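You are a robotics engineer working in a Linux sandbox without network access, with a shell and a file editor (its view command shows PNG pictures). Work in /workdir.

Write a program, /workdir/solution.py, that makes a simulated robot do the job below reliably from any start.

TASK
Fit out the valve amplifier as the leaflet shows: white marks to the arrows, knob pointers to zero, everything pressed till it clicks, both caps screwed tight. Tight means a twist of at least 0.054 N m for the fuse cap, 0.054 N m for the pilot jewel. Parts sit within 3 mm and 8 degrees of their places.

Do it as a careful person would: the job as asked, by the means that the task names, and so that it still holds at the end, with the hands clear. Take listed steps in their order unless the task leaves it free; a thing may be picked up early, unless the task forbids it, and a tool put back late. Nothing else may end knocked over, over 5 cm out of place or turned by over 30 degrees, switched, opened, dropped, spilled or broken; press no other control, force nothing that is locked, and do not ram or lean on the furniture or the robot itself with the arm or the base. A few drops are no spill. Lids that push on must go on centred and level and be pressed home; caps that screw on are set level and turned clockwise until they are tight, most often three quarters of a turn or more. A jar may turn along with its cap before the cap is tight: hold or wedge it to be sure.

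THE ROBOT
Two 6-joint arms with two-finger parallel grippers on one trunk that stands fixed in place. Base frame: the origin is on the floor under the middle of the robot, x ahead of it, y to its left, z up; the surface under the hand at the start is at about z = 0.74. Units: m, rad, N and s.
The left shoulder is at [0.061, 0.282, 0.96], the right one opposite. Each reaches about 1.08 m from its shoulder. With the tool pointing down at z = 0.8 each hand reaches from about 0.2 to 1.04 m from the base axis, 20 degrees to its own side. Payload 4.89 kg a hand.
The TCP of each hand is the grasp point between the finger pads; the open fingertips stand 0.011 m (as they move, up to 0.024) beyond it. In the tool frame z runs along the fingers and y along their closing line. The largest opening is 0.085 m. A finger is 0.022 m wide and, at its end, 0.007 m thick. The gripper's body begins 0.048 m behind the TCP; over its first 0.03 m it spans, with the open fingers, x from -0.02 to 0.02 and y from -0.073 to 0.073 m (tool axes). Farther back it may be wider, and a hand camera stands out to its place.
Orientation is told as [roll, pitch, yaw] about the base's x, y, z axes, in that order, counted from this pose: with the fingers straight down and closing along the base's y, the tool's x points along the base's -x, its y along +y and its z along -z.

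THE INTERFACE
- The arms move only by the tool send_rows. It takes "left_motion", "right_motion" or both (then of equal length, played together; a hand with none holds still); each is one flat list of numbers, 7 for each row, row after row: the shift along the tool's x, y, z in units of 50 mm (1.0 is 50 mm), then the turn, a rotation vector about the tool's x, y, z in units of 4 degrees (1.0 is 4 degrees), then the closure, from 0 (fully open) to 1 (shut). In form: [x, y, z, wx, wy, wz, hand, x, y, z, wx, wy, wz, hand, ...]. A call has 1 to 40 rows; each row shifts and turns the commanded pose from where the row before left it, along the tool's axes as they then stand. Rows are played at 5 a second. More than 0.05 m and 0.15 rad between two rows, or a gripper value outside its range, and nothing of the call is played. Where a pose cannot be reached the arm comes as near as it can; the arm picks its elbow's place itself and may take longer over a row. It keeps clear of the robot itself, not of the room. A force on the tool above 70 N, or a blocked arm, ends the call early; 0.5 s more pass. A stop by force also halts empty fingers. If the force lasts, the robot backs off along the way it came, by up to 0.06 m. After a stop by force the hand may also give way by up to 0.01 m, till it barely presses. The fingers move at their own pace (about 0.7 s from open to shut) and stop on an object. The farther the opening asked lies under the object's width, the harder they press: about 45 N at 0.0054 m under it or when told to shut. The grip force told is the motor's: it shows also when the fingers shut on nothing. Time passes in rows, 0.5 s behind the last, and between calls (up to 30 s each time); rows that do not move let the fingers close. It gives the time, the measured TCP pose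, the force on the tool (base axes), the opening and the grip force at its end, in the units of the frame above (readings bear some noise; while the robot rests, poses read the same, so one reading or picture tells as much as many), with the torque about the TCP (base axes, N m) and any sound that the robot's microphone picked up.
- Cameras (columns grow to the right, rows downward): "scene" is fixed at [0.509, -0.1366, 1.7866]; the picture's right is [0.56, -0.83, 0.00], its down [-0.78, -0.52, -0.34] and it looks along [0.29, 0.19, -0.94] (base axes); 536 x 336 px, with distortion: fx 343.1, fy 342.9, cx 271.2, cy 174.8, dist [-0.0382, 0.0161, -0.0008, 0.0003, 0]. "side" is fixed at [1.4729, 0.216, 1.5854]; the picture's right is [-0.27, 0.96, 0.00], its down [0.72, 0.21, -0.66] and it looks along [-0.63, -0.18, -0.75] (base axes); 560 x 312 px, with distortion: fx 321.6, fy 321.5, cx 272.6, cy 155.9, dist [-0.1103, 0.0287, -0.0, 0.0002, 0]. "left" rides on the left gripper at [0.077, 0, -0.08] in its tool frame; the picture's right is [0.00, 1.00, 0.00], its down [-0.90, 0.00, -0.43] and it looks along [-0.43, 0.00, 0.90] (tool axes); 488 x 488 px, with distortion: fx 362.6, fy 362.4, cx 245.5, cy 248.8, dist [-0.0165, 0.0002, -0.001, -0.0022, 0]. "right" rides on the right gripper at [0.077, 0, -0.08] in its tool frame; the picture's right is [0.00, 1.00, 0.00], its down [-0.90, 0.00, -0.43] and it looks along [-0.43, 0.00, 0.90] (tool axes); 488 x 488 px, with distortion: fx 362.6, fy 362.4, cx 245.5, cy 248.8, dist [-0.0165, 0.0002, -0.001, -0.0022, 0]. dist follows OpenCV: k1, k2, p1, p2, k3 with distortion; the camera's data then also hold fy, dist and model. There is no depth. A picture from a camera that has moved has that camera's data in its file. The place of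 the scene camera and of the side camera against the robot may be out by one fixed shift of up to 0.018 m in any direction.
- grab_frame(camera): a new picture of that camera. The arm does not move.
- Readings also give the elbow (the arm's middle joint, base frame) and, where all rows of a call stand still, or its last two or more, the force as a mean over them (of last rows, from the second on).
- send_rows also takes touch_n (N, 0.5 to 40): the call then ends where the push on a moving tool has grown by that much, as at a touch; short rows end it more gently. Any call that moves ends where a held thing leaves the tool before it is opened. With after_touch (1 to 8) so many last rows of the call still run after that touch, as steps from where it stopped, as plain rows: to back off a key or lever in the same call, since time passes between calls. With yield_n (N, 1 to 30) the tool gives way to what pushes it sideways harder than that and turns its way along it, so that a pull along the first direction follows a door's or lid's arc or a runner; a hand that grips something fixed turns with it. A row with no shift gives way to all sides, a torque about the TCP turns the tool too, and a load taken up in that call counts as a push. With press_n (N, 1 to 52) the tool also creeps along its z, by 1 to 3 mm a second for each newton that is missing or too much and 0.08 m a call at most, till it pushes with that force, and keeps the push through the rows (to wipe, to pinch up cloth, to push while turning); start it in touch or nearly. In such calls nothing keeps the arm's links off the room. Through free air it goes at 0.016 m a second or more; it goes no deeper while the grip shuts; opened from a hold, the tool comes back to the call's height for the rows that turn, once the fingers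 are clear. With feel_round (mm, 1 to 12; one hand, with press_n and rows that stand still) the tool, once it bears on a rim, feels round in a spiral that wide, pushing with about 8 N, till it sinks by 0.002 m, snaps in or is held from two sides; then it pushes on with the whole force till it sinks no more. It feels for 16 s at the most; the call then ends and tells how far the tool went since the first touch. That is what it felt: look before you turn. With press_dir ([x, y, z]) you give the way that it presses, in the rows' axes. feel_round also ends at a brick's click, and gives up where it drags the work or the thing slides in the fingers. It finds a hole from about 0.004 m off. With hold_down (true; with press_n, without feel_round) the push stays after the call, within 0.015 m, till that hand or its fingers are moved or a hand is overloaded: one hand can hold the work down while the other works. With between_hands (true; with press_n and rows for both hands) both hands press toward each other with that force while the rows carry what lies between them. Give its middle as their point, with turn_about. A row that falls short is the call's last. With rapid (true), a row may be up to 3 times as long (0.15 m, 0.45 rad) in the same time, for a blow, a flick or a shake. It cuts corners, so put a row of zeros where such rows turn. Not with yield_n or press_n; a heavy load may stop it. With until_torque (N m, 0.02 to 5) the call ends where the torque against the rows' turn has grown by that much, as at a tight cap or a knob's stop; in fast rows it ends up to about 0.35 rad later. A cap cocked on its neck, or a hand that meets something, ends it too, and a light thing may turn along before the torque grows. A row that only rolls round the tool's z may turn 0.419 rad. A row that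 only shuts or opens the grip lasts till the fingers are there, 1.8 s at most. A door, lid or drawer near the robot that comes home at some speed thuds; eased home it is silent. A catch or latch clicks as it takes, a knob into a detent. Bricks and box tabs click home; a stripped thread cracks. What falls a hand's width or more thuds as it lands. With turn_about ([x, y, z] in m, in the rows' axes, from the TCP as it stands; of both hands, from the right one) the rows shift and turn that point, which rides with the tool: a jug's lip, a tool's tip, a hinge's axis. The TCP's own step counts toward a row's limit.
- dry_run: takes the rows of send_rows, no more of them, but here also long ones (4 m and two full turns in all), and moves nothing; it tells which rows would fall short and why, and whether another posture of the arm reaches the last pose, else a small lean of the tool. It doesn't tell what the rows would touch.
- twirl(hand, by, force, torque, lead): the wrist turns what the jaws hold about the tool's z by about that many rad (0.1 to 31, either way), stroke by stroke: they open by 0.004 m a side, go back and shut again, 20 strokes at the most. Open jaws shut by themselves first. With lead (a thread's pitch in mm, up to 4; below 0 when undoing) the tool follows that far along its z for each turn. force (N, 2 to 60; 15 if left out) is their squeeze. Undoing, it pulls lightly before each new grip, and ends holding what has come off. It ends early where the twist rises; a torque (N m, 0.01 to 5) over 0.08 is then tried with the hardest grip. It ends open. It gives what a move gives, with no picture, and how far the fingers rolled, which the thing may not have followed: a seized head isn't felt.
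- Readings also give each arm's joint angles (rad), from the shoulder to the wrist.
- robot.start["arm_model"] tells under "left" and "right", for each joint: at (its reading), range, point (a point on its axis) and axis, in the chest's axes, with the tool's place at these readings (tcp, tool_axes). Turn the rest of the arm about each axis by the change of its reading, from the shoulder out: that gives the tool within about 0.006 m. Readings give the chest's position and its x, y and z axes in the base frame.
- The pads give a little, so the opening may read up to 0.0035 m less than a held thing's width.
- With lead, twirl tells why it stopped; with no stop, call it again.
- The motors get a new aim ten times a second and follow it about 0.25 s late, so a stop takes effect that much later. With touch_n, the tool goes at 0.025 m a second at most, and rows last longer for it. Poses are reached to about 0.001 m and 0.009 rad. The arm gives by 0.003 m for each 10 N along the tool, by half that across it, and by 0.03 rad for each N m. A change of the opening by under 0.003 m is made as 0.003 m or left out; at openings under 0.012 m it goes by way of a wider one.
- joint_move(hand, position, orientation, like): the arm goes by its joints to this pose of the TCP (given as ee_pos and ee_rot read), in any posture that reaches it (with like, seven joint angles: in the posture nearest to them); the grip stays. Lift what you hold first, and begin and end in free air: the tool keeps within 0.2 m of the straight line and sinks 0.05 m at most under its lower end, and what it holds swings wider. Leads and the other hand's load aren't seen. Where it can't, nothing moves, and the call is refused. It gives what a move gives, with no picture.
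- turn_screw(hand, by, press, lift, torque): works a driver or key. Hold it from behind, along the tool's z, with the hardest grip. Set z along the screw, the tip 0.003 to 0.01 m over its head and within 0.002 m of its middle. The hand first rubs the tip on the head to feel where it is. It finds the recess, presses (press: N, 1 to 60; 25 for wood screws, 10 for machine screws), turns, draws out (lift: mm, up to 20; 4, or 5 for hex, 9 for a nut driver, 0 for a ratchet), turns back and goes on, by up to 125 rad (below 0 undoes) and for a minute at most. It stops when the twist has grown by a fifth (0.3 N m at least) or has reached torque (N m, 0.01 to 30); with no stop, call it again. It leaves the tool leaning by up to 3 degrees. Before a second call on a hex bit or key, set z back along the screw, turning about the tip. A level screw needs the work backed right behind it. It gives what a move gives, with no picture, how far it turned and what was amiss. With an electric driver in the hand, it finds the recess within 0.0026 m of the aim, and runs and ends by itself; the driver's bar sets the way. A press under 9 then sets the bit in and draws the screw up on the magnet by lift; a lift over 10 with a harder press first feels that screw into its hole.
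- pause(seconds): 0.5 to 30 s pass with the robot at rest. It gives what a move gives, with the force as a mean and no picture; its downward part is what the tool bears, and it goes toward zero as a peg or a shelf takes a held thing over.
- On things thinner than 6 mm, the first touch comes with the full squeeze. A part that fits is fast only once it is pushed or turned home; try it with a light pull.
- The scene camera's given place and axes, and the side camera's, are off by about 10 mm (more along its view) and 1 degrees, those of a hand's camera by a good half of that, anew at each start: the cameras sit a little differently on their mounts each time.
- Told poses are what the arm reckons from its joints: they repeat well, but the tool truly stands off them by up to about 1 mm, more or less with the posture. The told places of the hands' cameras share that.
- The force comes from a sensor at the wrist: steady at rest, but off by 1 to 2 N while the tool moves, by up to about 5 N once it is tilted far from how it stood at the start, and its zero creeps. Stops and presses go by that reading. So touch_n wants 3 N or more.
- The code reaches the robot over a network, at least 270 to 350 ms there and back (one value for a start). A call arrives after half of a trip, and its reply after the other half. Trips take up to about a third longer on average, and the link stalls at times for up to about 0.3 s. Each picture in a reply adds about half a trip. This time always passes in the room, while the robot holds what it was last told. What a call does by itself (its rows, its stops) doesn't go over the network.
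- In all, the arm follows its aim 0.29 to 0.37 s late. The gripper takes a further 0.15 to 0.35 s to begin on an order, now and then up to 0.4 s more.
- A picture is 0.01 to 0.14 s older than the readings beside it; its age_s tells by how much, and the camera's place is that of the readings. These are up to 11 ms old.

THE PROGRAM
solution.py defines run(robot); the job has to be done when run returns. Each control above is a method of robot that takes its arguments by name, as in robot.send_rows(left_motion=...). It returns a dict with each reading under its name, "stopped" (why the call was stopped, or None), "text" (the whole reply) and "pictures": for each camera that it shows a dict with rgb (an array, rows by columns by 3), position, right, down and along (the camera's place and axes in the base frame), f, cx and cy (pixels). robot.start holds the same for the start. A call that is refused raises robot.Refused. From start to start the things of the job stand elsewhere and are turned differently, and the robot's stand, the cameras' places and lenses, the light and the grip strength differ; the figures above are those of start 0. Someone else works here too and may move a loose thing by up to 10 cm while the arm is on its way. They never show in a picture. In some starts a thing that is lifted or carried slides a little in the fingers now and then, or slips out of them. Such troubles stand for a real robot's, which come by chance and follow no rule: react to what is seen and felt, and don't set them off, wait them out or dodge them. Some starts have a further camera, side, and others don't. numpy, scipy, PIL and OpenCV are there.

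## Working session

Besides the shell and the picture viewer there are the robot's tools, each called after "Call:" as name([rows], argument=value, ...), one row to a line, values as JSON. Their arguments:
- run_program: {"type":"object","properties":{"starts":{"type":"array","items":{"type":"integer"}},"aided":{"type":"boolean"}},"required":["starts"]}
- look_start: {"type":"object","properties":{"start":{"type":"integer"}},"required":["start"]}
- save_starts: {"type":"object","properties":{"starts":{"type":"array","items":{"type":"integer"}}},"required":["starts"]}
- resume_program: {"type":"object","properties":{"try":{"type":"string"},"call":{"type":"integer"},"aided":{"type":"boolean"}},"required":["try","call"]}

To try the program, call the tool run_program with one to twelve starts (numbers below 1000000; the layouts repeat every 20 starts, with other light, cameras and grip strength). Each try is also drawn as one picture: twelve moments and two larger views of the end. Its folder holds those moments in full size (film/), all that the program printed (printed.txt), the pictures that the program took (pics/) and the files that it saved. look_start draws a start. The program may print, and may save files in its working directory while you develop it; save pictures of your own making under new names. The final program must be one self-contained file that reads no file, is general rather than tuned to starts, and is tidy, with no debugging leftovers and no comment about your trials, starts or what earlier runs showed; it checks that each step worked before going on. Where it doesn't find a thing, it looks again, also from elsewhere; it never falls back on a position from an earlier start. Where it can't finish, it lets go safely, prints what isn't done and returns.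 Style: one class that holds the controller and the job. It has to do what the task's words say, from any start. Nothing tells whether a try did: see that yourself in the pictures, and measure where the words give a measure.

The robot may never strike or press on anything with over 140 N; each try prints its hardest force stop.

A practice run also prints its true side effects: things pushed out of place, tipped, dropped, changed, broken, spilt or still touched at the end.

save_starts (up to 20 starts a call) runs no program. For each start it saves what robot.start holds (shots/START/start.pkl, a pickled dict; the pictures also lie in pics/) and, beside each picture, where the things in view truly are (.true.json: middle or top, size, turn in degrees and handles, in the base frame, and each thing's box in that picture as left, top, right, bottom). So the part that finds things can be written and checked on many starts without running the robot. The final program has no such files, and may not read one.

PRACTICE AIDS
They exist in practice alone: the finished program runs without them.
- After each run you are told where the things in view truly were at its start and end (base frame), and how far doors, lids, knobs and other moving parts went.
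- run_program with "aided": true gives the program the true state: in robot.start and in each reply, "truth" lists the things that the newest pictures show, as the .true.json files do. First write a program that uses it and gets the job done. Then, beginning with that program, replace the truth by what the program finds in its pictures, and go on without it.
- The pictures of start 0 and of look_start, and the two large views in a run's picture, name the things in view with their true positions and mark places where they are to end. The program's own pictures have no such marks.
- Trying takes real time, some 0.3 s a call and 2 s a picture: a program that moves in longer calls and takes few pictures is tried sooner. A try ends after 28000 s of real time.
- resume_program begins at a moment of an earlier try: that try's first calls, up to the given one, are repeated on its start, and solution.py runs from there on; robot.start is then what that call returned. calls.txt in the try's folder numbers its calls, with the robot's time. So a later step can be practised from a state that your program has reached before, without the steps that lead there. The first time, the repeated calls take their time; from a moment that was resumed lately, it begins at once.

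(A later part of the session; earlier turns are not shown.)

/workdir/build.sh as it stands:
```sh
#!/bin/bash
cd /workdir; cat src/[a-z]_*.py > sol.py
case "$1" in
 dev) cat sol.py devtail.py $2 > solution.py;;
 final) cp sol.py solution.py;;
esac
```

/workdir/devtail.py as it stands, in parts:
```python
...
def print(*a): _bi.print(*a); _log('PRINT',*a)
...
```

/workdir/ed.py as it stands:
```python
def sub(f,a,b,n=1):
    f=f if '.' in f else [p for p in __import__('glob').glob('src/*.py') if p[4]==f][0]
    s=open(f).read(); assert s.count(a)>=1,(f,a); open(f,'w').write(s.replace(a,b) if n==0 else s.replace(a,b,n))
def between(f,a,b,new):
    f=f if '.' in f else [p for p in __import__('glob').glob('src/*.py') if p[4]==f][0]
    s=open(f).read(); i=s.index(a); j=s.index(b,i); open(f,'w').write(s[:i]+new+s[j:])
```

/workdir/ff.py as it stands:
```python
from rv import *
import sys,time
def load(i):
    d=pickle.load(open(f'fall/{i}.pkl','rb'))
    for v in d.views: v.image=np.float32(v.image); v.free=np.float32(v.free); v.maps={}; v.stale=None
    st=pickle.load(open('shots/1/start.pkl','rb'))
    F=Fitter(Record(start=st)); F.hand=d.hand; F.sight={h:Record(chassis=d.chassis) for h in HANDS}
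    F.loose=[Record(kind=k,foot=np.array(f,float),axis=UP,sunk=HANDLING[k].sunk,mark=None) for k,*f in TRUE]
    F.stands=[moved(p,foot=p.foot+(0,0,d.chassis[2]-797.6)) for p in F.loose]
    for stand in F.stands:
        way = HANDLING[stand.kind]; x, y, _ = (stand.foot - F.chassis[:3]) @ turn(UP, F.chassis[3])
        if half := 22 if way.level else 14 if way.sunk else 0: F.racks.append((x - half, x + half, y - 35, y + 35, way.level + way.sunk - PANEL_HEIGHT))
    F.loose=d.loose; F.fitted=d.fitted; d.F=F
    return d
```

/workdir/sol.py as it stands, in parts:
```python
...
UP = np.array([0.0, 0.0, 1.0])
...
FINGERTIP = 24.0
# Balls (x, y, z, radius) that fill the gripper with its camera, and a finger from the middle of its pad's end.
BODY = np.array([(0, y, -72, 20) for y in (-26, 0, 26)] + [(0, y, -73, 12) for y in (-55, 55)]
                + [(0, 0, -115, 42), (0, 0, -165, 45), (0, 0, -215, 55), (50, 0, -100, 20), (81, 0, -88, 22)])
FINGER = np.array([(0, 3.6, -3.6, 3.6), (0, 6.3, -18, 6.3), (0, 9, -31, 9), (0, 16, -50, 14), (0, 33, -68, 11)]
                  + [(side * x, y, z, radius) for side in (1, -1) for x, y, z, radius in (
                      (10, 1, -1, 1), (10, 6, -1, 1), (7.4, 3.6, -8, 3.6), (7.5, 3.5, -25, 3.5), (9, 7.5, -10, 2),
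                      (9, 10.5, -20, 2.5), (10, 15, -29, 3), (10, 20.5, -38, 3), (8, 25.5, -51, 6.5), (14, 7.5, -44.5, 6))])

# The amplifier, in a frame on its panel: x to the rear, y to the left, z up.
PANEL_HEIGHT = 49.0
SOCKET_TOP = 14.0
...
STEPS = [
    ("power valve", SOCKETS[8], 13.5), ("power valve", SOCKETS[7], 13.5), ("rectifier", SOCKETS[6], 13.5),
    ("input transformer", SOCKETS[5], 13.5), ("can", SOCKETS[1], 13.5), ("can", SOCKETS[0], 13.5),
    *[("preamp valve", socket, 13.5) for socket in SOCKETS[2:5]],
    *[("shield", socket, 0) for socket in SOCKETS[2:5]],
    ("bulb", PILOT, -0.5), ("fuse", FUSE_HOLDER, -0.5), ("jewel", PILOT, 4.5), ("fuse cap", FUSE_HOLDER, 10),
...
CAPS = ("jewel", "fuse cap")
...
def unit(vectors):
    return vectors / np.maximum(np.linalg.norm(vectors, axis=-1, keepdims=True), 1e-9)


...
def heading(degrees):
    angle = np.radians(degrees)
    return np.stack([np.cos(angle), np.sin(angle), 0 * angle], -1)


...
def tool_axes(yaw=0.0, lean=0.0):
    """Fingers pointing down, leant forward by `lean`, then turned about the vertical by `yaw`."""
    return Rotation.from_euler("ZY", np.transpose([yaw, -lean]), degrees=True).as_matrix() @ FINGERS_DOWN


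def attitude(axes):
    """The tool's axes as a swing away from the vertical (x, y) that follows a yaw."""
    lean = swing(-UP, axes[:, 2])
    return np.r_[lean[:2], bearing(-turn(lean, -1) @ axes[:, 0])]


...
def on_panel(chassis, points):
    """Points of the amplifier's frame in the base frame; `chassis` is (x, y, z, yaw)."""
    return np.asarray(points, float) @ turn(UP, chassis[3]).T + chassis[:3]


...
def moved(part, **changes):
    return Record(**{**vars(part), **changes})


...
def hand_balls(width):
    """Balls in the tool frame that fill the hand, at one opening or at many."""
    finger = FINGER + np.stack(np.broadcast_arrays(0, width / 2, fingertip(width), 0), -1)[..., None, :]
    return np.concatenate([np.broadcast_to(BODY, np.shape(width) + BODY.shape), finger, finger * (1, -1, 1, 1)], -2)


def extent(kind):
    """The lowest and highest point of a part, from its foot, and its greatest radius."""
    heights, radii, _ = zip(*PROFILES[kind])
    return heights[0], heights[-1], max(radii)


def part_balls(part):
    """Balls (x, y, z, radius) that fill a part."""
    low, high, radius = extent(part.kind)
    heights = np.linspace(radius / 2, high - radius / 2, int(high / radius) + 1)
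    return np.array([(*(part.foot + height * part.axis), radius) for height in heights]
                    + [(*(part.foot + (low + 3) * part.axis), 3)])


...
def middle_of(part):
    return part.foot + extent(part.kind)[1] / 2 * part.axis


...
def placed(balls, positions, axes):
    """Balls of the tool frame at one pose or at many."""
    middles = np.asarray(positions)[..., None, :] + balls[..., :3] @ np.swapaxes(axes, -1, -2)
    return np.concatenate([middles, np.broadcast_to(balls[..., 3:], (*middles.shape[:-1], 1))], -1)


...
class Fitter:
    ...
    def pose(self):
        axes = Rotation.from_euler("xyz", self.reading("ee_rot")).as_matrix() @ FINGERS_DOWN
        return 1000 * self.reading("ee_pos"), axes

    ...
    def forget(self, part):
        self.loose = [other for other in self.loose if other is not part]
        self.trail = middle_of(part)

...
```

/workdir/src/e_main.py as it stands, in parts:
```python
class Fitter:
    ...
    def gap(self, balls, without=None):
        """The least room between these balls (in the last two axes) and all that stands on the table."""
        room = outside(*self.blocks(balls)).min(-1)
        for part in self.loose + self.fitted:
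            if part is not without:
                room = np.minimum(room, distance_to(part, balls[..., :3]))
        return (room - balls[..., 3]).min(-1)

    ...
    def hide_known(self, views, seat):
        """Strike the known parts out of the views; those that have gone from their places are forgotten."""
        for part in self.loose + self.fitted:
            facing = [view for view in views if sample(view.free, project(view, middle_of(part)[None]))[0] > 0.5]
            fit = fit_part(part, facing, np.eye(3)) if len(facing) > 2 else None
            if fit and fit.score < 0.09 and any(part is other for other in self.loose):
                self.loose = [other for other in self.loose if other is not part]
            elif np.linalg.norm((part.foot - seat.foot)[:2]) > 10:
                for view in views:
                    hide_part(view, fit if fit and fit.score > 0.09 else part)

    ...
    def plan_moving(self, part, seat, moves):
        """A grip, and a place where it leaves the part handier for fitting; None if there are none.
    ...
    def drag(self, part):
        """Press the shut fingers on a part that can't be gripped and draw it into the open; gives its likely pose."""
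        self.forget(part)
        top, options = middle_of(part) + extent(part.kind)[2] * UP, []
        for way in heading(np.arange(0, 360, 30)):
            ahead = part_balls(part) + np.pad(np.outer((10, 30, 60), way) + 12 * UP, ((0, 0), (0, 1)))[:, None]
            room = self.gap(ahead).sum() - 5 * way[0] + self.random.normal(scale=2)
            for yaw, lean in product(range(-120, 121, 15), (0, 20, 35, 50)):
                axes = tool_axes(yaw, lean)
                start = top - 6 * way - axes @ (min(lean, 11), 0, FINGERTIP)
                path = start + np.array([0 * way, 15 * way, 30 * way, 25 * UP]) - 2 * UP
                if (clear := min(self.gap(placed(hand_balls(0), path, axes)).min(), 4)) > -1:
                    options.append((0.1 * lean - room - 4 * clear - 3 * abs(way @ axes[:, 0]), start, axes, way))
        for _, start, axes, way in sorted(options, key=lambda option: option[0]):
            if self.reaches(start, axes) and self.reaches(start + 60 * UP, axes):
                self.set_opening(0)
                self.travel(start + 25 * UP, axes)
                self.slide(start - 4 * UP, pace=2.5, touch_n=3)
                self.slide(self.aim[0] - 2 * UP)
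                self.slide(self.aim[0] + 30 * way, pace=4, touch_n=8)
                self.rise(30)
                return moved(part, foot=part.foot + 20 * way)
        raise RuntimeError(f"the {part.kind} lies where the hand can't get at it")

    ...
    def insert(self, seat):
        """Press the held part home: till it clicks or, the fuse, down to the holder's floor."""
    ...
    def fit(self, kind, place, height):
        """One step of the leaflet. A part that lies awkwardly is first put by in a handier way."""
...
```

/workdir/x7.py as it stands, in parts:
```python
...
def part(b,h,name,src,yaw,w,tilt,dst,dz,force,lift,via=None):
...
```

```bash
cd /workdir && cat ex.py dv.py | head -60; grep -n -A12 "^DRAG" runs/024_start0/log.txt | head -40 | cut -c1-210
```

```text
# examine groups of a dev run
from rv import *
import re,sol
def parse(t):
    m=re.search(r'<([a-z ]+) \[([^\]]+)\] ax\[([^\]]+)\] m\S+ s([\d.]+)>',t)
    return Record(kind=m[1],foot=np.array(m[2].split(),float),axis=unit(np.array(m[3].split(),float)),sunk=0,mark=None,score=float(m[4]))
def groups(run,s,tag='EXAMINE'):
    out=[];cur=None
    for l in open(f'runs/{run}_start{s}/log.txt'):
        if l.startswith(tag+' '): cur=[]
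        elif cur is not None and (' look left' in l or ' look right' in l): cur.append(int(l.split()[0]))
        elif l.startswith('EXAMINEED') and cur is not None: out.append((cur,parse(l),l.strip())); cur=None
    return out
def early(run,s):
    ns=[]
    for l in open(f'runs/{run}_start{s}/log.txt'):
        if l.startswith('FIT'): break
        if ' look left' in l or ' look right' in l: ns.append(int(l.split()[0]))
    return ns
_b=sol.blend; last=[]
def blend2(v,c): r=_b(v,c); last.append(r); del last[:-2]; return r
sol.blend=blend2
def outline(p,v): return project(v,p.foot+appearance(p,v,60).edges)
def strip(p,vs,size=150): return row([crop(v,[middle_of(p)+d*(extent(p.kind)[1]*0.6+5) for d in np.vstack([np.eye(3),-np.eye(3)])],size,[(outline(p,v),(255,0,255))],pad=4) for v in vs])
from sol import *
import pickle,functools
np.set_printoptions(precision=2,suppress=True,linewidth=200)
M=pickle.load(open('mounts.pkl','rb'))
@functools.lru_cache(2)
def shots(run,s): return pickle.load(open(f'runs/{run}_start{s}/shots.pkl','rb'))
def view(run,s,i):
    t,h,r=shots(run,s)[i]; v=remounted(make_view(r['pictures'][h],M[s,h][2]),M[s,h][1]); v.tag=t; v.hand=h; v.truth=r.get('truth',[])
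    st=r['state']; v.tcp=1000*np.array(st[h+'_ee_pos']); v.tool=Rotation.from_euler('xyz',st[h+'_ee_rot']).as_matrix()@FINGERS_DOWN; v.width=1000*st[h+'_width']
    if 'hide_fingers' in globals(): hide_fingers(v,v.tcp,v.tool,v.width)
    return v
def rgb(im): return np.uint8((np.exp(im)-20).clip(0,255))
def elev(v,foot,h0,h1,half,ppm=6,grid=5):
    foot=np.array(foot,float); d=unit((foot-v.origin)*[1,1,0]); side=np.array([d[1],-d[0],0])
    t=(np.arange(-half*ppm,half*ppm)+0.5)/ppm; zz=h1-(np.arange((h1-h0)*ppm)+0.5)/ppm
    X=foot+t[None,:,None]*side+zz[:,None,None]*UP; im=rgb(sample(v.image,project(v,X))).copy()
    for z in range(int(np.ceil(h0/grid))*grid,h1+1,grid):
        y=int((h1-z)*ppm)
        if z%10==0: cv2.putText(im,str(z),(0,y+4),0,0.4,(255,0,255),1)
        for k in range(-(half//grid)*grid,half+1,grid): cv2.circle(im,(int((k+half)*ppm),y),1,(255,0,255) if k else (0,255,0),-1)
    return im
def row(ims):
    H=max(i.shape[0] for i in ims); return np.hstack([np.pad(i,((0,H-i.shape[0]),(0,0),(0,0))) for i in ims])
def col(ims):
    W=max(i.shape[1] for i in ims); return np.vstack([np.pad(i,((0,0),(0,W-i.shape[1]),(0,0))) for i in ims])
def grid(ims,n): return col([row(ims[i:i+n]) for i in range(0,len(ims),n)])
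def show(im,n='a'): cv2.imwrite(f'v/{n}.png',im[...,::-1])
def crop(v,pts,size=240,marks=(),pad=8):
    uv=project(v,np.array(pts,float)).reshape(-1,2); c=(uv.min(0)+uv.max(0))/2; half=(uv.max(0)-uv.min(0)).max()/2+pad
    k=size/2/half; t=-(np.arange(size)+0.5-size/2)/k
    px=np.stack(np.broadcast_arrays(c[0]+t[None],c[1]+t[:,None]),-1)
    im=rgb(cv2.remap(v.image,np.float32(px),None,cv2.INTER_CUBIC)).copy()
    im[sample(v.free,px)<0.5]//=np.uint8([1,2,2])
    for m,colr in marks:
        for p in np.reshape(m,(-1,2)):
            q=size/2-0.5-(p-c)*k; cv2.circle(im,tuple(np.int32(q*8)),8,colr,-1,cv2.LINE_AA,3)
953:DRAG <fuse [740.4 299.5 752.1] ax[-15.6  98.8   0.9] m- s0.24>
954-  682 t=1425 l send_1  p=[741.9 323.7 853.4] r=[   0.1   -0.1 -120. ] F=[ 0.1 -0.6 -1.2] Tz=0.0 w=0.0 
955-  683 t=1431 l send_24  p=[735.7 317.4 805.6] r=[ -0.1 -35.   30.4] F=[ 0.3  1.4 -0.6] Tz=-0.09 w=0.0 
956-  684 t=1432 l send_1  p=[737.4 318.7 806.7] r=[  0.  -35.   29.9] F=[ 0.1  1.1 -0.7] Tz=-0.09 w=0.0 
957-  685 t=1433 l send_1  p=[736.8 318.1 806.7] r=[  0.  -35.   29.9] F=[ 0.   1.1 -0.9] Tz=-0.09 w=0.0 
958-  686 t=1436 l send_12 {'touch_n': 3} p=[736.6 317.9 784.8] r=[  0.  -35.   29.9] F=[-0.2  1.  -0.3] Tz=-0.08 w=0.0 ['stopped in row 11 (left hand): the force on the tool changed by as much as was asked; th
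959-  687 t=1437 l send_1  p=[736.8 317.9 784.9] r=[ -0.1 -35.2  29.9] F=[-0.6  1.7  3.3] Tz=-0.09 w=0.0 
960-  688 t=1440 l send_8 {'touch_n': 8} p=[721.  291.4 782.4] r=[  0.  -35.   29.9] F=[ 0.3  1.4 -0.5] Tz=-0.1 w=0.0 
961-  689 t=1442 l send_3  p=[721.3 291.4 812.6] r=[  0.  -35.   29.9] F=[ 0.1  1.2 -1.5] Tz=-0.12 w=0.0 
962-EXAMINE <fuse [730.4 282.2 752.1] ax[-15.6  98.8   0.9] m- s0.24> <fuse [769.7 169.8 796.8] ax[  0.   0. 100.] m- s0.00>
963-  690 t=1444 l send_7  p=[677.2 297.1 838.6] r=[  0.2 -25.2   0. ] F=[ 0.4  0.8 -0.8] Tz=-0.06 w=0.0 
964-  691 t=1446 l send_1  p=[677.2 296.6 839.1] r=[  0.2 -25.2   0. ] F=[ 0.6  0.8 -0.9] Tz=-0.05 w=84.8 
965-  692 look left
--
985:DRAG <fuse [735.2 330.3 751.3] ax[ 19.3 -97.8   7.5] m- s0.17>
986-  704 t=1481 l send_1  p=[733.1 305.1 852.3] r=[   0.     0.  -120.2] F=[ 0.2 -0.1 -1.1] Tz=0.01 w=0.0 
987-  705 t=1487 l send_24  p=[737.8 317.3 806.5] r=[  0.  -35.2  29.9] F=[ 0.2  1.1 -0.9] Tz=-0.07 w=0.0 
988-  706 t=1490 l send_12 {'touch_n': 3} p=[737.7 317.  785.5] r=[  0.  -35.1  29.8] F=[0.4 1.1 0. ] Tz=-0.05 w=0.0 ['stopped in row 11 (left hand): the force on the tool changed by as much as was asked; the c
989-  707 t=1491 l send_1  p=[737.8 317.1 785.5] r=[ -0.1 -35.3  29.9] F=[-0.1  1.5  3.6] Tz=-0.06 w=0.0 
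990-  708 t=1494 l send_8 {'touch_n': 8} p=[722.8 291.1 783.6] r=[  0.  -35.2  29.9] F=[ 0.1  1.7 -0.8] Tz=-0.13 w=0.0 
991-  709 t=1495 l send_3  p=[722.7 291.  813.4] r=[  0.  -35.2  29.8] F=[ 0.6  0.9 -1.2] Tz=-0.06 w=0.0 
992-EXAMINE <fuse [725.2 312.9 751.3] ax[ 19.3 -97.8   7.5] m- s0.17> <fuse [769.7 169.8 796.8] ax[  0.   0. 100.] m- s0.00>
993-  710 t=1498 l send_7  p=[676.7 297.8 839.5] r=[ -0.1 -25.    0.1] F=[ 0.6  0.3 -0.9] Tz=-0.03 w=0.0 
994-  711 t=1499 l send_1  p=[678.4 297.5 839. ] r=[ -0.1 -25.    0.2] F=[ 0.8  0.6 -0.7] Tz=-0.03 w=0.0 
995-  712 t=1501 l send_1  p=[678.4 297.5 839. ] r=[ -0.1 -25.    0.2] F=[ 0.8  0.8 -0.7] Tz=-0.04 w=85.3 
996-  713 look left
997-  714 t=1505 l send_11  p=[724.4 289.4 852.3] r=[ 0.  -0.3 59.9] F=[ 0.  -0.2 -1.5] Tz=0.0 w=85.3 
--
1016:DRAG <fuse [735.2 330.6 750.6] ax[ 19.4 -97.3  12.9] m- s0.17>
1017-  724 t=1536 l send_1  p=[733.1 305.3 852.5] r=[   0.1    0.  -119.9] F=[-0.4 -0.5 -1.5] Tz=0.0 w=0.0 
1018-  725 t=1540 l send_20  p=[730.9 312.5 804.1] r=[  0.3 -50.  -15.4] F=[0.6 1.  0.2] Tz=-0.12 w=0.0 
1019-  726 t=1544 l send_12 {'touch_n': 3} p=[730.9 312.8 781.9] r=[  0.4 -50.  -15.5] F=[ 0.   1.1 -0.1] Tz=-0.13 w=0.0 ['stopped in row 11 (left hand): the force on the tool changed by as much as was asked; t
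1020-  727 t=1545 l send_1  p=[730.5 312.8 781.4] r=[  0.4 -50.1 -15.6] F=[-0.8  0.8  3.3] Tz=-0.12 w=0.0 
1021-  728 t=1548 l send_8 {'touch_n': 8} p=[716.5 338.4 780.3] r=[  0.4 -50.  -15.6] F=[0.9 1.3 0.1] Tz=-0.17 w=0.0 
1022-  729 t=1549 l send_3  p=[716.3 338.5 810.2] r=[  0.4 -50.  -15.5] F=[ 0.8  1.2 -0.3] Tz=-0.15 w=0.0 
1023-EXAMINE <fuse [725.2 347.9 750.6] ax[ 19.4 -97.3  12.9] m- s0.17> <fuse [769.7 169.8 796.8] ax[  0.   0. 100.] m- s0.00>
1024-  730 t=1552 l send_6  p=[678.3 332.4 839.7] r=[ -0.3 -25.2   0.5] F=[ 1.   0.6 -0.6] Tz=-0.04 w=0.0 
1025-  731 t=1554 l send_1  p=[678.4 332.2 839.7] r=[ -0.3 -25.1   0.5] F=[ 0.9  0.6 -0.6] Tz=-0.05 w=85.3 
1026-  732 look left
1027-  733 t=1558 l send_11  p=[724.4 324.9 852.8] r=[-0.2  0.  60. ] F=[ 0.  -0.4 -1. ] Tz=-0.01 w=85.3 
```

```bash
cd /workdir && grep -c "no longer" runs/01[6-9]_*/printed.txt runs/021_*/printed.txt | grep -v ":0"; grep -v "^  [0-9]" runs/024_start5/log.txt | grep -B7 -A4 -E "met something|no longer|wrong way" | grep -v -E "^TRAVEL|lead|cpu" | cut -c1-170; grep -v "^  [0-9]" runs/024_start20/log.txt | grep -B12 -A1 -E "wrong way" | grep -v -E "^TRAVEL|lead|cpu" | cut -c1-170
```

```text
runs/016_start104/printed.txt:1
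runs/016_start110/printed.txt:1
runs/016_start111/printed.txt:1
runs/018_start0/printed.txt:1
FIT shield (0, -30) 0
   no plan
PLAN_MOVING <shield [ 800.6 -299.5  777.9] ax[-95.9  18.3  21.6] m- s0.29> <shield [837.1 -10.  799. ] ax[  0.   0. 100.] m- s0.00> 0
   plan [ 717.4 -283.3  801. ] [-10.6 -39.   -8.1] w36 <shield [ 682.1 -180.   750. ] ax[  0.   0. 100.] m- s0.29> [-3.1 37.2  4.8]
TAKE <shield [ 800.6 -299.5  777.9] ax[-95.9  18.3  21.6] m- s0.29> 
CHECKED <shield [ 800.6 -299.5  777.9] ax[-95.9  18.3  21.6] m- s0.29> 
PRINT Setback: the fingers met something on their way to the shield.
LET_GO
FOLLOW_AMPLIFIER
   chassis [837.1  20.  799.    0. ] [837.2  20.2 798.4   0. ] 22
FIT shield (0, -30) 0
--
EXAMINEED <fuse cap [707.1 331.5 750. ] ax[  0.   0. 100.] m- s0.63> TRUE fuse cap d[-1.1 -1.5 -1.5] mark -180.0 tilt 0
   missing [] last <fuse cap [707.1 331.5 750. ] ax[  0.   0. 100.] m- s0.57>
TAKE <fuse cap [707.1 331.5 750. ] ax[  0.   0. 100.] m- s0.57> 
PRINT Setback: the fuse cap is no longer where it was.
LET_GO
FOLLOW_AMPLIFIER
   chassis [838.2  20.6 798.8  -0.1] [838.4  20.7 798.2  -0.1] 21
FIT fuse cap (-68, 150) 10
--
TAKE <cream knob [ 690.4 -259.9  748.9] ax[  0.   0. 100.] m136.9 s0.24> 
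CHECKED <cream knob [ 691.2 -260.   749. ] ax[  0.   0. 100.] m137.4 s0.43> TRUE input tra d[145.8 130.   67.5] mark 152.0 tilt 0
CHECKED <cream knob [ 691.6 -260.1  748.8] ax[  0.   0. 100.] m137.3 s0.30> TRUE input tra d[145.4 130.1  67.7] mark 152.0 tilt 0
HOVER <cream knob [769.1 -60.  801. ] ax[  0.   0. 100.] m150.0 s0.00>
INSPECT <cream knob [767.9 -60.5 820. ] ax[  0.5  -0.1 100. ] m150.0 s0.37> tool [-0.4 -0.1 31.1] TRUE red point d[  1.1 120.5 -20.5] mark 150.0 tilt 0
RELEASE
CONFIRM <cream knob [769.1 -60.  801. ] ax[  0.   0. 100.] m150.0 s0.00>
PRINT Setback: the mark of the cream knob points the wrong way.
LET_GO
FOLLOW_AMPLIFIER
   chassis [837.1  20.  799.    0. ] [837.3  19.9 799.   -0.2] 10
FIT cream knob (-68, -80) 2
EXAMINEED <input transformer [923.5 265.3 765.2] ax[  0.   0. 100.] m-88.4 s0.42> TRUE input tra d[ 0.5 -0.3 -1.2] mark -88.0 tilt 0
TAKE <input transformer [923.5 265.3 765.2] ax[  0.   0. 100.] m-88.4 s0.42> 
CHECKED <input transformer [923.9 265.  765. ] ax[  0.   0. 100.] m-88.3 s0.44> TRUE input tra d[ 0.1 -0.  -1. ] mark -88.0 tilt 0
CHECKED <input transformer [923.8 265.  765. ] ax[  0.   0. 100.] m-87.3 s0.47> TRUE input tra d[ 0.2  0.  -1. ] mark -88.0 tilt 0
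HOVER <input transformer [ 836.  -130.3  810.6] ax[  0.   0. 100.] m179.8 s0.00>
INSPECT <input transformer [ 835.9 -130.7  830.3] ax[  1.  -0. 100.] m-173.8 s0.32> tool [14.9 -0.2 40.3] TRUE input tra d[-0.1 -0.3 -0.3] mark -179.0 tilt 1
INSPECT <input transformer [ 835.8 -129.8  830.6] ax[ -0.3   0.  100. ] m-179.8 s0.30> tool [15.  -0.2 40.4] TRUE input tra d[ 0.2 -0.2 -0.6] mark 175.0 tilt 0
RELEASE
CONFIRM <input transformer [ 836.  -130.3  810.6] ax[  0.   0. 100.] m179.8 s0.00>
PRINT Setback: the mark of the input transformer points the wrong way.
LET_GO
```

```bash
cd /workdir && grep -A32 "TAKE <fuse cap \[707.1" runs/024_start5/log.txt | grep -v "^TRAVEL" | cut -c1-150 | head -12;  grep -v "^  [0-9]" runs/024_start5/log.txt | grep -A28 -E "fuse cap is no longer" | grep -E "EXAMINEED|CHECKED|INSPECT|CONFIRMED" | cut -c1-170; grep -v "^  [0-9]" runs/024_start5/log.txt | grep -A22 -E "wrong way" | grep -E "EXAMINEED|CHECKED|INSPECT|CONFIRMED|TAKE|plan" | cut -c1-170;  grep -v "^  [0-9]" runs/024_start20/log.txt | grep -A22 -E "wrong way" | grep -E "EXAMINEED|CHECKED|INSPECT|CONFIRMED|TAKE|plan" | cut -c1-170; for r in 016_start104 016_start110 016_start111 018_start0; do grep "no longer" runs/$r/printed.txt; done
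```

```text
TAKE <fuse cap [707.1 331.5 750. ] ax[  0.   0. 100.] m- s0.57> 
  888 t=1933 l send_1  p=[712.2 339.7 862.2] r=[   0.2   -0.2 -119.8] F=[-1.  -0.3  0.4] Tz=0.0 w=32.8 
  889 t=1937 l send_15  p=[708.8 331.7 815.4] r=[ 0.2 -0.3  0.1] F=[-0.4 -0.1  0.4] Tz=0.01 w=32.8 
  890 t=1938 l send_1  p=[706.8 331.  816.4] r=[-0.4  0.1  0. ] F=[-0.2 -0.1  0.1] Tz=-0.01 w=32.8 
  891 look left
PRINT Setback: the fuse cap is no longer where it was.
LET_GO
  892 t=1940 l send_1  p=[706.9 331.  816.4] r=[-0.4  0.1  0.1] F=[-0.2  0.3  0.5] Tz=-0.01 w=40.8 
  893 t=1942 l send_3  p=[706.4 330.9 856.1] r=[-0.4  0.1  0.1] F=[-0.4 -0.7  0.1] Tz=-0.01 w=40.8 
FOLLOW_AMPLIFIER
  894 t=1944 l send_8  p=[701.5  20.5 925.9] r=[ -0.1 -24.8   0.4] F=[-0.6  0.7  0. ] Tz=-0.03 w=40.8 
  895 t=1946 l send_1  p=[701.4  20.6 922.8] r=[ -0.1 -25.2  -0.2] F=[-0.9  1.1 -0.1] Tz=-0.05 w=40.8 
EXAMINEED <fuse cap [720.2 250.6 749.9] ax[  0.   0. 100.] m- s0.60> TRUE fuse cap d[-1.2 -0.6 -1.4] mark -180.0 tilt 0
CHECKED <fuse cap [720.1 250.8 749.8] ax[  0.   0. 100.] m- s0.62> TRUE fuse cap d[-1.1 -0.8 -1.3] mark -180.0 tilt 0
CHECKED <fuse cap [720.2 250.7 749.8] ax[  0.   0. 100.] m- s0.52> TRUE fuse cap d[-1.2 -0.7 -1.3] mark -180.0 tilt 0
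INSPECT <fuse cap [771.4 171.4 836.8] ax[ -0.  -0. 100.] m- s0.38> tool [-0.5  1.  30.5] TRUE fuse cap d[-1.4 -0.4 -1.3] mark -180.0 tilt 0
CONFIRMED <fuse cap [770.  170.2 808.9] ax[  0.7   1.2 100. ] m- s0.48> [-0.5 -0.5  0.1] TRUE fuse cap d[-1.1 -0.4 -1.4] mark -180.0 tilt 0
CHECKED <red knob [ 760.4 -365.1  749.5] ax[  0.   0. 100.] m175.8 s0.48> TRUE red point d[-0.4  0.1 -1. ] mark 175.0 tilt 0
CHECKED <red knob [ 760.5 -365.   749.5] ax[  0.   0. 100.] m175.7 s0.41> TRUE red point d[-0.5 -0.  -1. ] mark 175.0 tilt 0
TAKE <cream knob [769.  -60.1 801.1] ax[  0.4   1.6 100. ] m136.2 s0.35> 
CHECKED <cream knob [769.1 -60.1 801.1] ax[  0.4   1.6 100. ] m135.7 s0.42> TRUE red point d[ -0.2 119.9  -1.6] mark 150.0 tilt 0
CHECKED <cream knob [769.1 -60.2 800.9] ax[  0.4   1.6 100. ] m136.0 s0.41> TRUE red point d[ -0.2 120.   -1.4] mark 150.0 tilt 0
INSPECT <cream knob [769.3 -59.6 819.5] ax[  0.   -0.7 100. ] m151.2 s0.31> tool [ 0.3 -0.2 30.4] TRUE red point d[ -0.3 119.6 -20. ] mark 150.0 tilt 0
CONFIRMED <cream knob [769.3 -60.1 801. ] ax[  0.5   1.  100. ] m148.8 s0.40> [ 0.3 -0.1  0.1] TRUE red point d[ -0.4 120.   -1.5] mark 150.0 tilt 0
   no plan
   plan [ 730.1 -300.5  779.9] [ 6.4 -0.7 83.4] w22 <black knob [ 682.1 -280.   750. ] ax[  0.   0. 100.] m- s0.34> [ -6.4   0.8 -96.9]
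   (plan_moving cpu 9)
TAKE <black knob [ 730.8 -294.4  749.5] ax[  0.   0. 100.] m- s0.34> 
CHECKED <black knob [ 730.5 -294.2  749.5] ax[  0.   0. 100.] m149.6 s0.30> TRUE input tra d[106.5 164.2  67. ] mark 152.0 tilt 0
CHECKED <black knob [ 730.5 -294.1  749.4] ax[  0.   0. 100.] m150.1 s0.19> TRUE input tra d[106.5 164.1  67.1] mark 152.0 tilt 0
TAKE <input transformer [ 836.5 -130.8  810.6] ax[  0.1   2.  100. ] m175.0 s0.47> 
CHECKED <input transformer [ 837.8 -130.1  811. ] ax[  0.1   2.  100. ] m173.5 s0.47> TRUE input tra d[-0.8 -0.2  0. ] mark 174.0 tilt 0
CHECKED <input transformer [ 837.6 -130.1  811.6] ax[  0.1   2.  100. ] m173.1 s0.50> TRUE input tra d[-0.6 -0.2 -0.6] mark 174.0 tilt 0
INSPECT <input transformer [ 838.  -129.3  832. ] ax[ -0.4   0.3 100. ] m179.0 s0.36> tool [14.8  0.2 40.4] TRUE input tra d[-1.  -0.8 -1. ] mark -179.0 tilt 1
CONFIRMED <input transformer [ 837.3 -129.6  811.8] ax[  0.    0.5 100. ] m-178.0 s0.47> [-0.2  0.   0.2] TRUE input tra d[-0.3 -0.4 -0.8] mark -178.0 tilt 0
TAKE <can [838.9 265.  764.7] ax[  0.   0. 100.] m168.9 s0.49> 
CHECKED <can [839.7 264.7 764.6] ax[  0.   0. 100.] m169.2 s0.32> TRUE can capac d[ 0.3  0.3 -0.4] mark 169.0 tilt 0
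CHECKED <can [839.7 264.8 764.7] ax[  0.   0. 100.] m169.2 s0.39> TRUE can capac d[ 0.3  0.2 -0.4] mark 169.0 tilt 0
INSPECT <can [836.5 109.8 830.2] ax[  0.2  -0.3 100. ] m179.8 s0.25> tool [13.8 -0.  53.8] TRUE can capac d[0.5 0.3 0. ] mark -180.0 tilt 0
CONFIRMED <can [836.9 109.9 810.6] ax[ -0.1  -0.4 100. ] m-179.2 s0.33> [0.3 0.2 0. ] TRUE can capac d[ 0.1  0.2 -0.3] mark -180.0 tilt 0
Setback: the cream knob is no longer where it was.
Setback: the cream knob is no longer where it was.
Setback: the cream knob is no longer where it was.
Setback: the bulb is no longer where it was.
```

```bash
cd /workdir && cat > /tmp/e.py <<'EOF'
import sys; sys.path.insert(0,'/workdir')
from ed import *
sub('e','if fit and fit.score < 0.09 and any(part is other for other in self.loose):','if fit and fit.score < 0.09 and not part.sunk and any(part is other for other in self.loose):')
between('a','BODY = np.array','\n# The amplifier, in a frame','''BODY = np.array([(0, y, -72, 20) for y in (-26, 0, 26)] + [(0, y, -73, 12) for y in (-55, 55)]
                + [(0, 0, -115, 42), (0, 0, -165, 45), (0, 0, -215, 55), (50, 0, -100, 20), (81, 0, -88, 22)])
FINGER = np.array([(0, 3.6, -3.6, 3.6), (0, 6.3, -18, 6.3), (0, 9, -31, 9), (0, 16, -50, 14), (0, 33, -68, 11)]
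                  + [(side * x, y, z, radius) for side in (1, -1) for x, y, z, radius in (
                      (10, 1, -1, 1), (10, 6, -1, 1), (5.5, 3.5, -3, 3), (7.4, 3.6, -8, 3.6), (7.5, 3.5, -25, 3.5),
                      (9, 7.5, -10, 2), (9, 10.5, -20, 2.5), (10, 15, -29, 3), (10, 20.5, -38, 3),
                      (8, 25.5, -51, 6.5), (14, 7.5, -44.5, 6))])
''')
between('e','            for yaw, lean in product(range(-120, 121, 15)','        for _, start, axes, way in sorted','''            for yaw, (lean, aside) in product(range(-120, 121, 15), ((0, 0), (0, 9), (20, 11), (35, 11), (50, 11))):
                axes = tool_axes(yaw, lean)
                start = top - axes @ (aside, 0, FINGERTIP)
                path = start + np.array([0 * way, 15 * way, 30 * way, 25 * UP]) - 2 * UP
                if (clear := min(self.gap(placed(hand_balls(0), path, axes)).min(), 4)) > -1:
                    cost = 0.1 * lean - room - 6 * clear - 3 * abs(way @ axes[:, 0]) + self.random.normal(scale=2)
                    options.append((cost, start, axes, way))
''')
EOF
grep -n "6 \* way" src/e_main.py; cat > t40.py <<'EOF'
# drag options for a fuse against its rack
from ff import *
d=load(33); F=d.F; F.hand='left'; F.fitted=[Record(kind=k,foot=on_panel(F.chassis,(*p,h)),axis=UP,sunk=0,mark=None) for k,p,h in STEPS[:13]]
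base=[moved(q) for q in F.stands if q.kind in CAPS]
class Done(Exception): pass
def tr(pos,axes): 
    b=placed(hand_balls(0),pos-25*UP,axes); print('   start',pos-25*UP,attitude(axes),'clear %.1f'%F.gap(b)); raise Done
F.travel=tr; F.set_opening=lambda o:0
for foot,a in (((740.6,299.5,F.board+3),(-15.6,98.8,0)),((741,300,F.board+3),(0,1,0)),((775,300,F.board+3),(0,1,0))):
    p=Record(kind='fuse',foot=np.array(foot),axis=unit(np.array(a,float)),sunk=0,mark=None)
    F.loose=base+[p]; t=time.time(); r=F.plan_moving(p,Record(mark=None),1); print(foot,'plan',r and (r.position,attitude(r.axes)),time.time()-t)
    for k in range(3):
        F.loose=base+[p]
        try: F.drag(p)
        except Done: pass
        except RuntimeError as e: print(e)
EOF
OMP_NUM_THREADS=1 python t40.py; python /tmp/e.py; ./build.sh; OMP_NUM_THREADS=1 python t40.py
```

```text
542:                start = top - 6 * way - axes @ (min(lean, 11), 0, FINGERTIP)
(740.6, 299.5, np.float64(752.1349414398953)) plan None 13.046224355697632
   start [730.21 312.79 778.99] [-12.94 -48.3  -15.  ] clear 0.6
   start [730.21 312.79 778.99] [-12.94 -48.3  -15.  ] clear 0.6
   start [730.21 312.79 778.99] [-12.94 -48.3  -15.  ] clear 0.6
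(741, 300, np.float64(752.1349414398953)) plan None 12.125635623931885
   start [732.69 310.55 778.99] [  0. -50.   0.] clear -0.7
   start [732.69 310.55 778.99] [  0. -50.   0.] clear -0.7
   start [732.69 310.55 778.99] [  0. -50.   0.] clear -0.7
(775, 300, np.float64(752.1349414398953)) plan None 12.150621891021729
   start [777.13 309.75 781.45] [  0. -20.   0.] clear 1.7
   start [777.13 321.75 781.45] [  0. -20.   0.] clear 1.7
   start [777.13 309.75 781.45] [  0. -20.   0.] clear 1.7
(740.6, 299.5, np.float64(752.1349414398953)) plan None 12.444236516952515
   start [737.08 313.21 781.45] [ -17.32   10.   -120.  ] clear -0.0
   start [737.08 313.21 781.45] [ -17.32   10.   -120.  ] clear -0.0
   start [733.64 307.26 779.13] [   0.   -0. -120.] clear -0.8
(741, 300, np.float64(752.1349414398953)) plan None 13.630114316940308
the fuse lies where the hand can't get at it
the fuse lies where the hand can't get at it
the fuse lies where the hand can't get at it
(775, 300, np.float64(752.1349414398953)) plan None 12.404518842697144
   start [784.   315.75 779.13] [ 0. -0.  0.] clear 0.9
   start [784.   315.75 779.13] [ 0. -0.  0.] clear 0.9
   start [784.   315.75 779.13] [ 0. -0.  0.] clear 0.9
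```

```bash
cd /workdir && cat > /tmp/e.py <<'EOF'
import sys; sys.path.insert(0,'/workdir')
from ed import *
between('e','    def drag(self, part):','        for _, start, axes, way in sorted','''    def drag(self, part):
        """Press the shut fingers on a part that can't be gripped and draw it into the open; gives its likely pose."""
        self.forget(part)
        radius, options = extent(part.kind)[2], []
        slants = (0, -9), (0, 0), (0, 9), (20, 11), (35, 11), (50, 11)
        for way in heading(np.arange(0, 360, 30)):
            ahead = part_balls(part) + np.pad(np.outer((10, 30, 60), way) + 12 * UP, ((0, 0), (0, 1)))[:, None]
            room = self.gap(ahead).sum() - 5 * way[0]
            for yaw, (lean, aside) in product(range(-120, 121, 15), slants):
                axes = tool_axes(yaw, lean)
                start = middle_of(part) + radius * (UP - 0.3 * way) - axes @ (aside, 0, FINGERTIP)
                path = start + np.array([0 * way, 15 * way, 30 * way, 25 * UP]) - 2 * UP
                if (clear := min(self.gap(placed(hand_balls(0), path, axes)).min(), 4)) > -1:
                    cost = 0.1 * lean - room - 6 * clear - 3 * abs(way @ axes[:, 0]) + self.random.normal(scale=2)
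                    options.append((cost, start, axes, way))
''')
EOF
python /tmp/e.py; ./build.sh; OMP_NUM_THREADS=1 python t40.py; grep -n "not part.sunk" src/e_main.py; awk 'length>120{print FILENAME": "FNR": "length}' src/*.py; python -m pyflakes sol.py 2>&1 | head
```

```text
(740.6, 299.5, np.float64(752.1349414398953)) plan None 14.751567363739014
   start [729.59 314.28 779.13] [ 0. -0.  0.] clear 3.4
   start [729.59 314.28 779.13] [ 0. -0.  0.] clear 3.4
   start [729.59 315.84 779.13] [ 0. -0.  0.] clear 3.4
(741, 300, np.float64(752.1349414398953)) plan None 15.652336597442627
   start [732.45 316.53 779.13] [ 0. -0.  0.] clear 0.6
   start [732.45 316.53 779.13] [ 0. -0.  0.] clear 0.6
   start [732.45 316.53 779.13] [ 0. -0.  0.] clear 0.6
(775, 300, np.float64(752.1349414398953)) plan None 16.073062896728516
   start [783.55 316.53 779.13] [ 0. -0.  0.] clear 0.5
   start [783.55 316.53 779.13] [ 0. -0.  0.] clear 0.5
   start [783.55 316.53 779.13] [ 0. -0.  0.] clear 0.5
310:            if fit and fit.score < 0.09 and not part.sunk and any(part is other for other in self.loose):
src/c_parts.py: 239: 122
src/d_arm.py: 83: 131
src/e_main.py: 63: 124
src/e_main.py: 112: 123
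src/e_main.py: 118: 122
src/e_main.py: 219: 130
src/e_main.py: 325: 122
src/e_main.py: 441: 128
src/e_main.py: 471: 134
src/e_main.py: 484: 121
src/e_main.py: 486: 132
src/e_main.py: 596: 121
python3.13: No module named pyflakes
```

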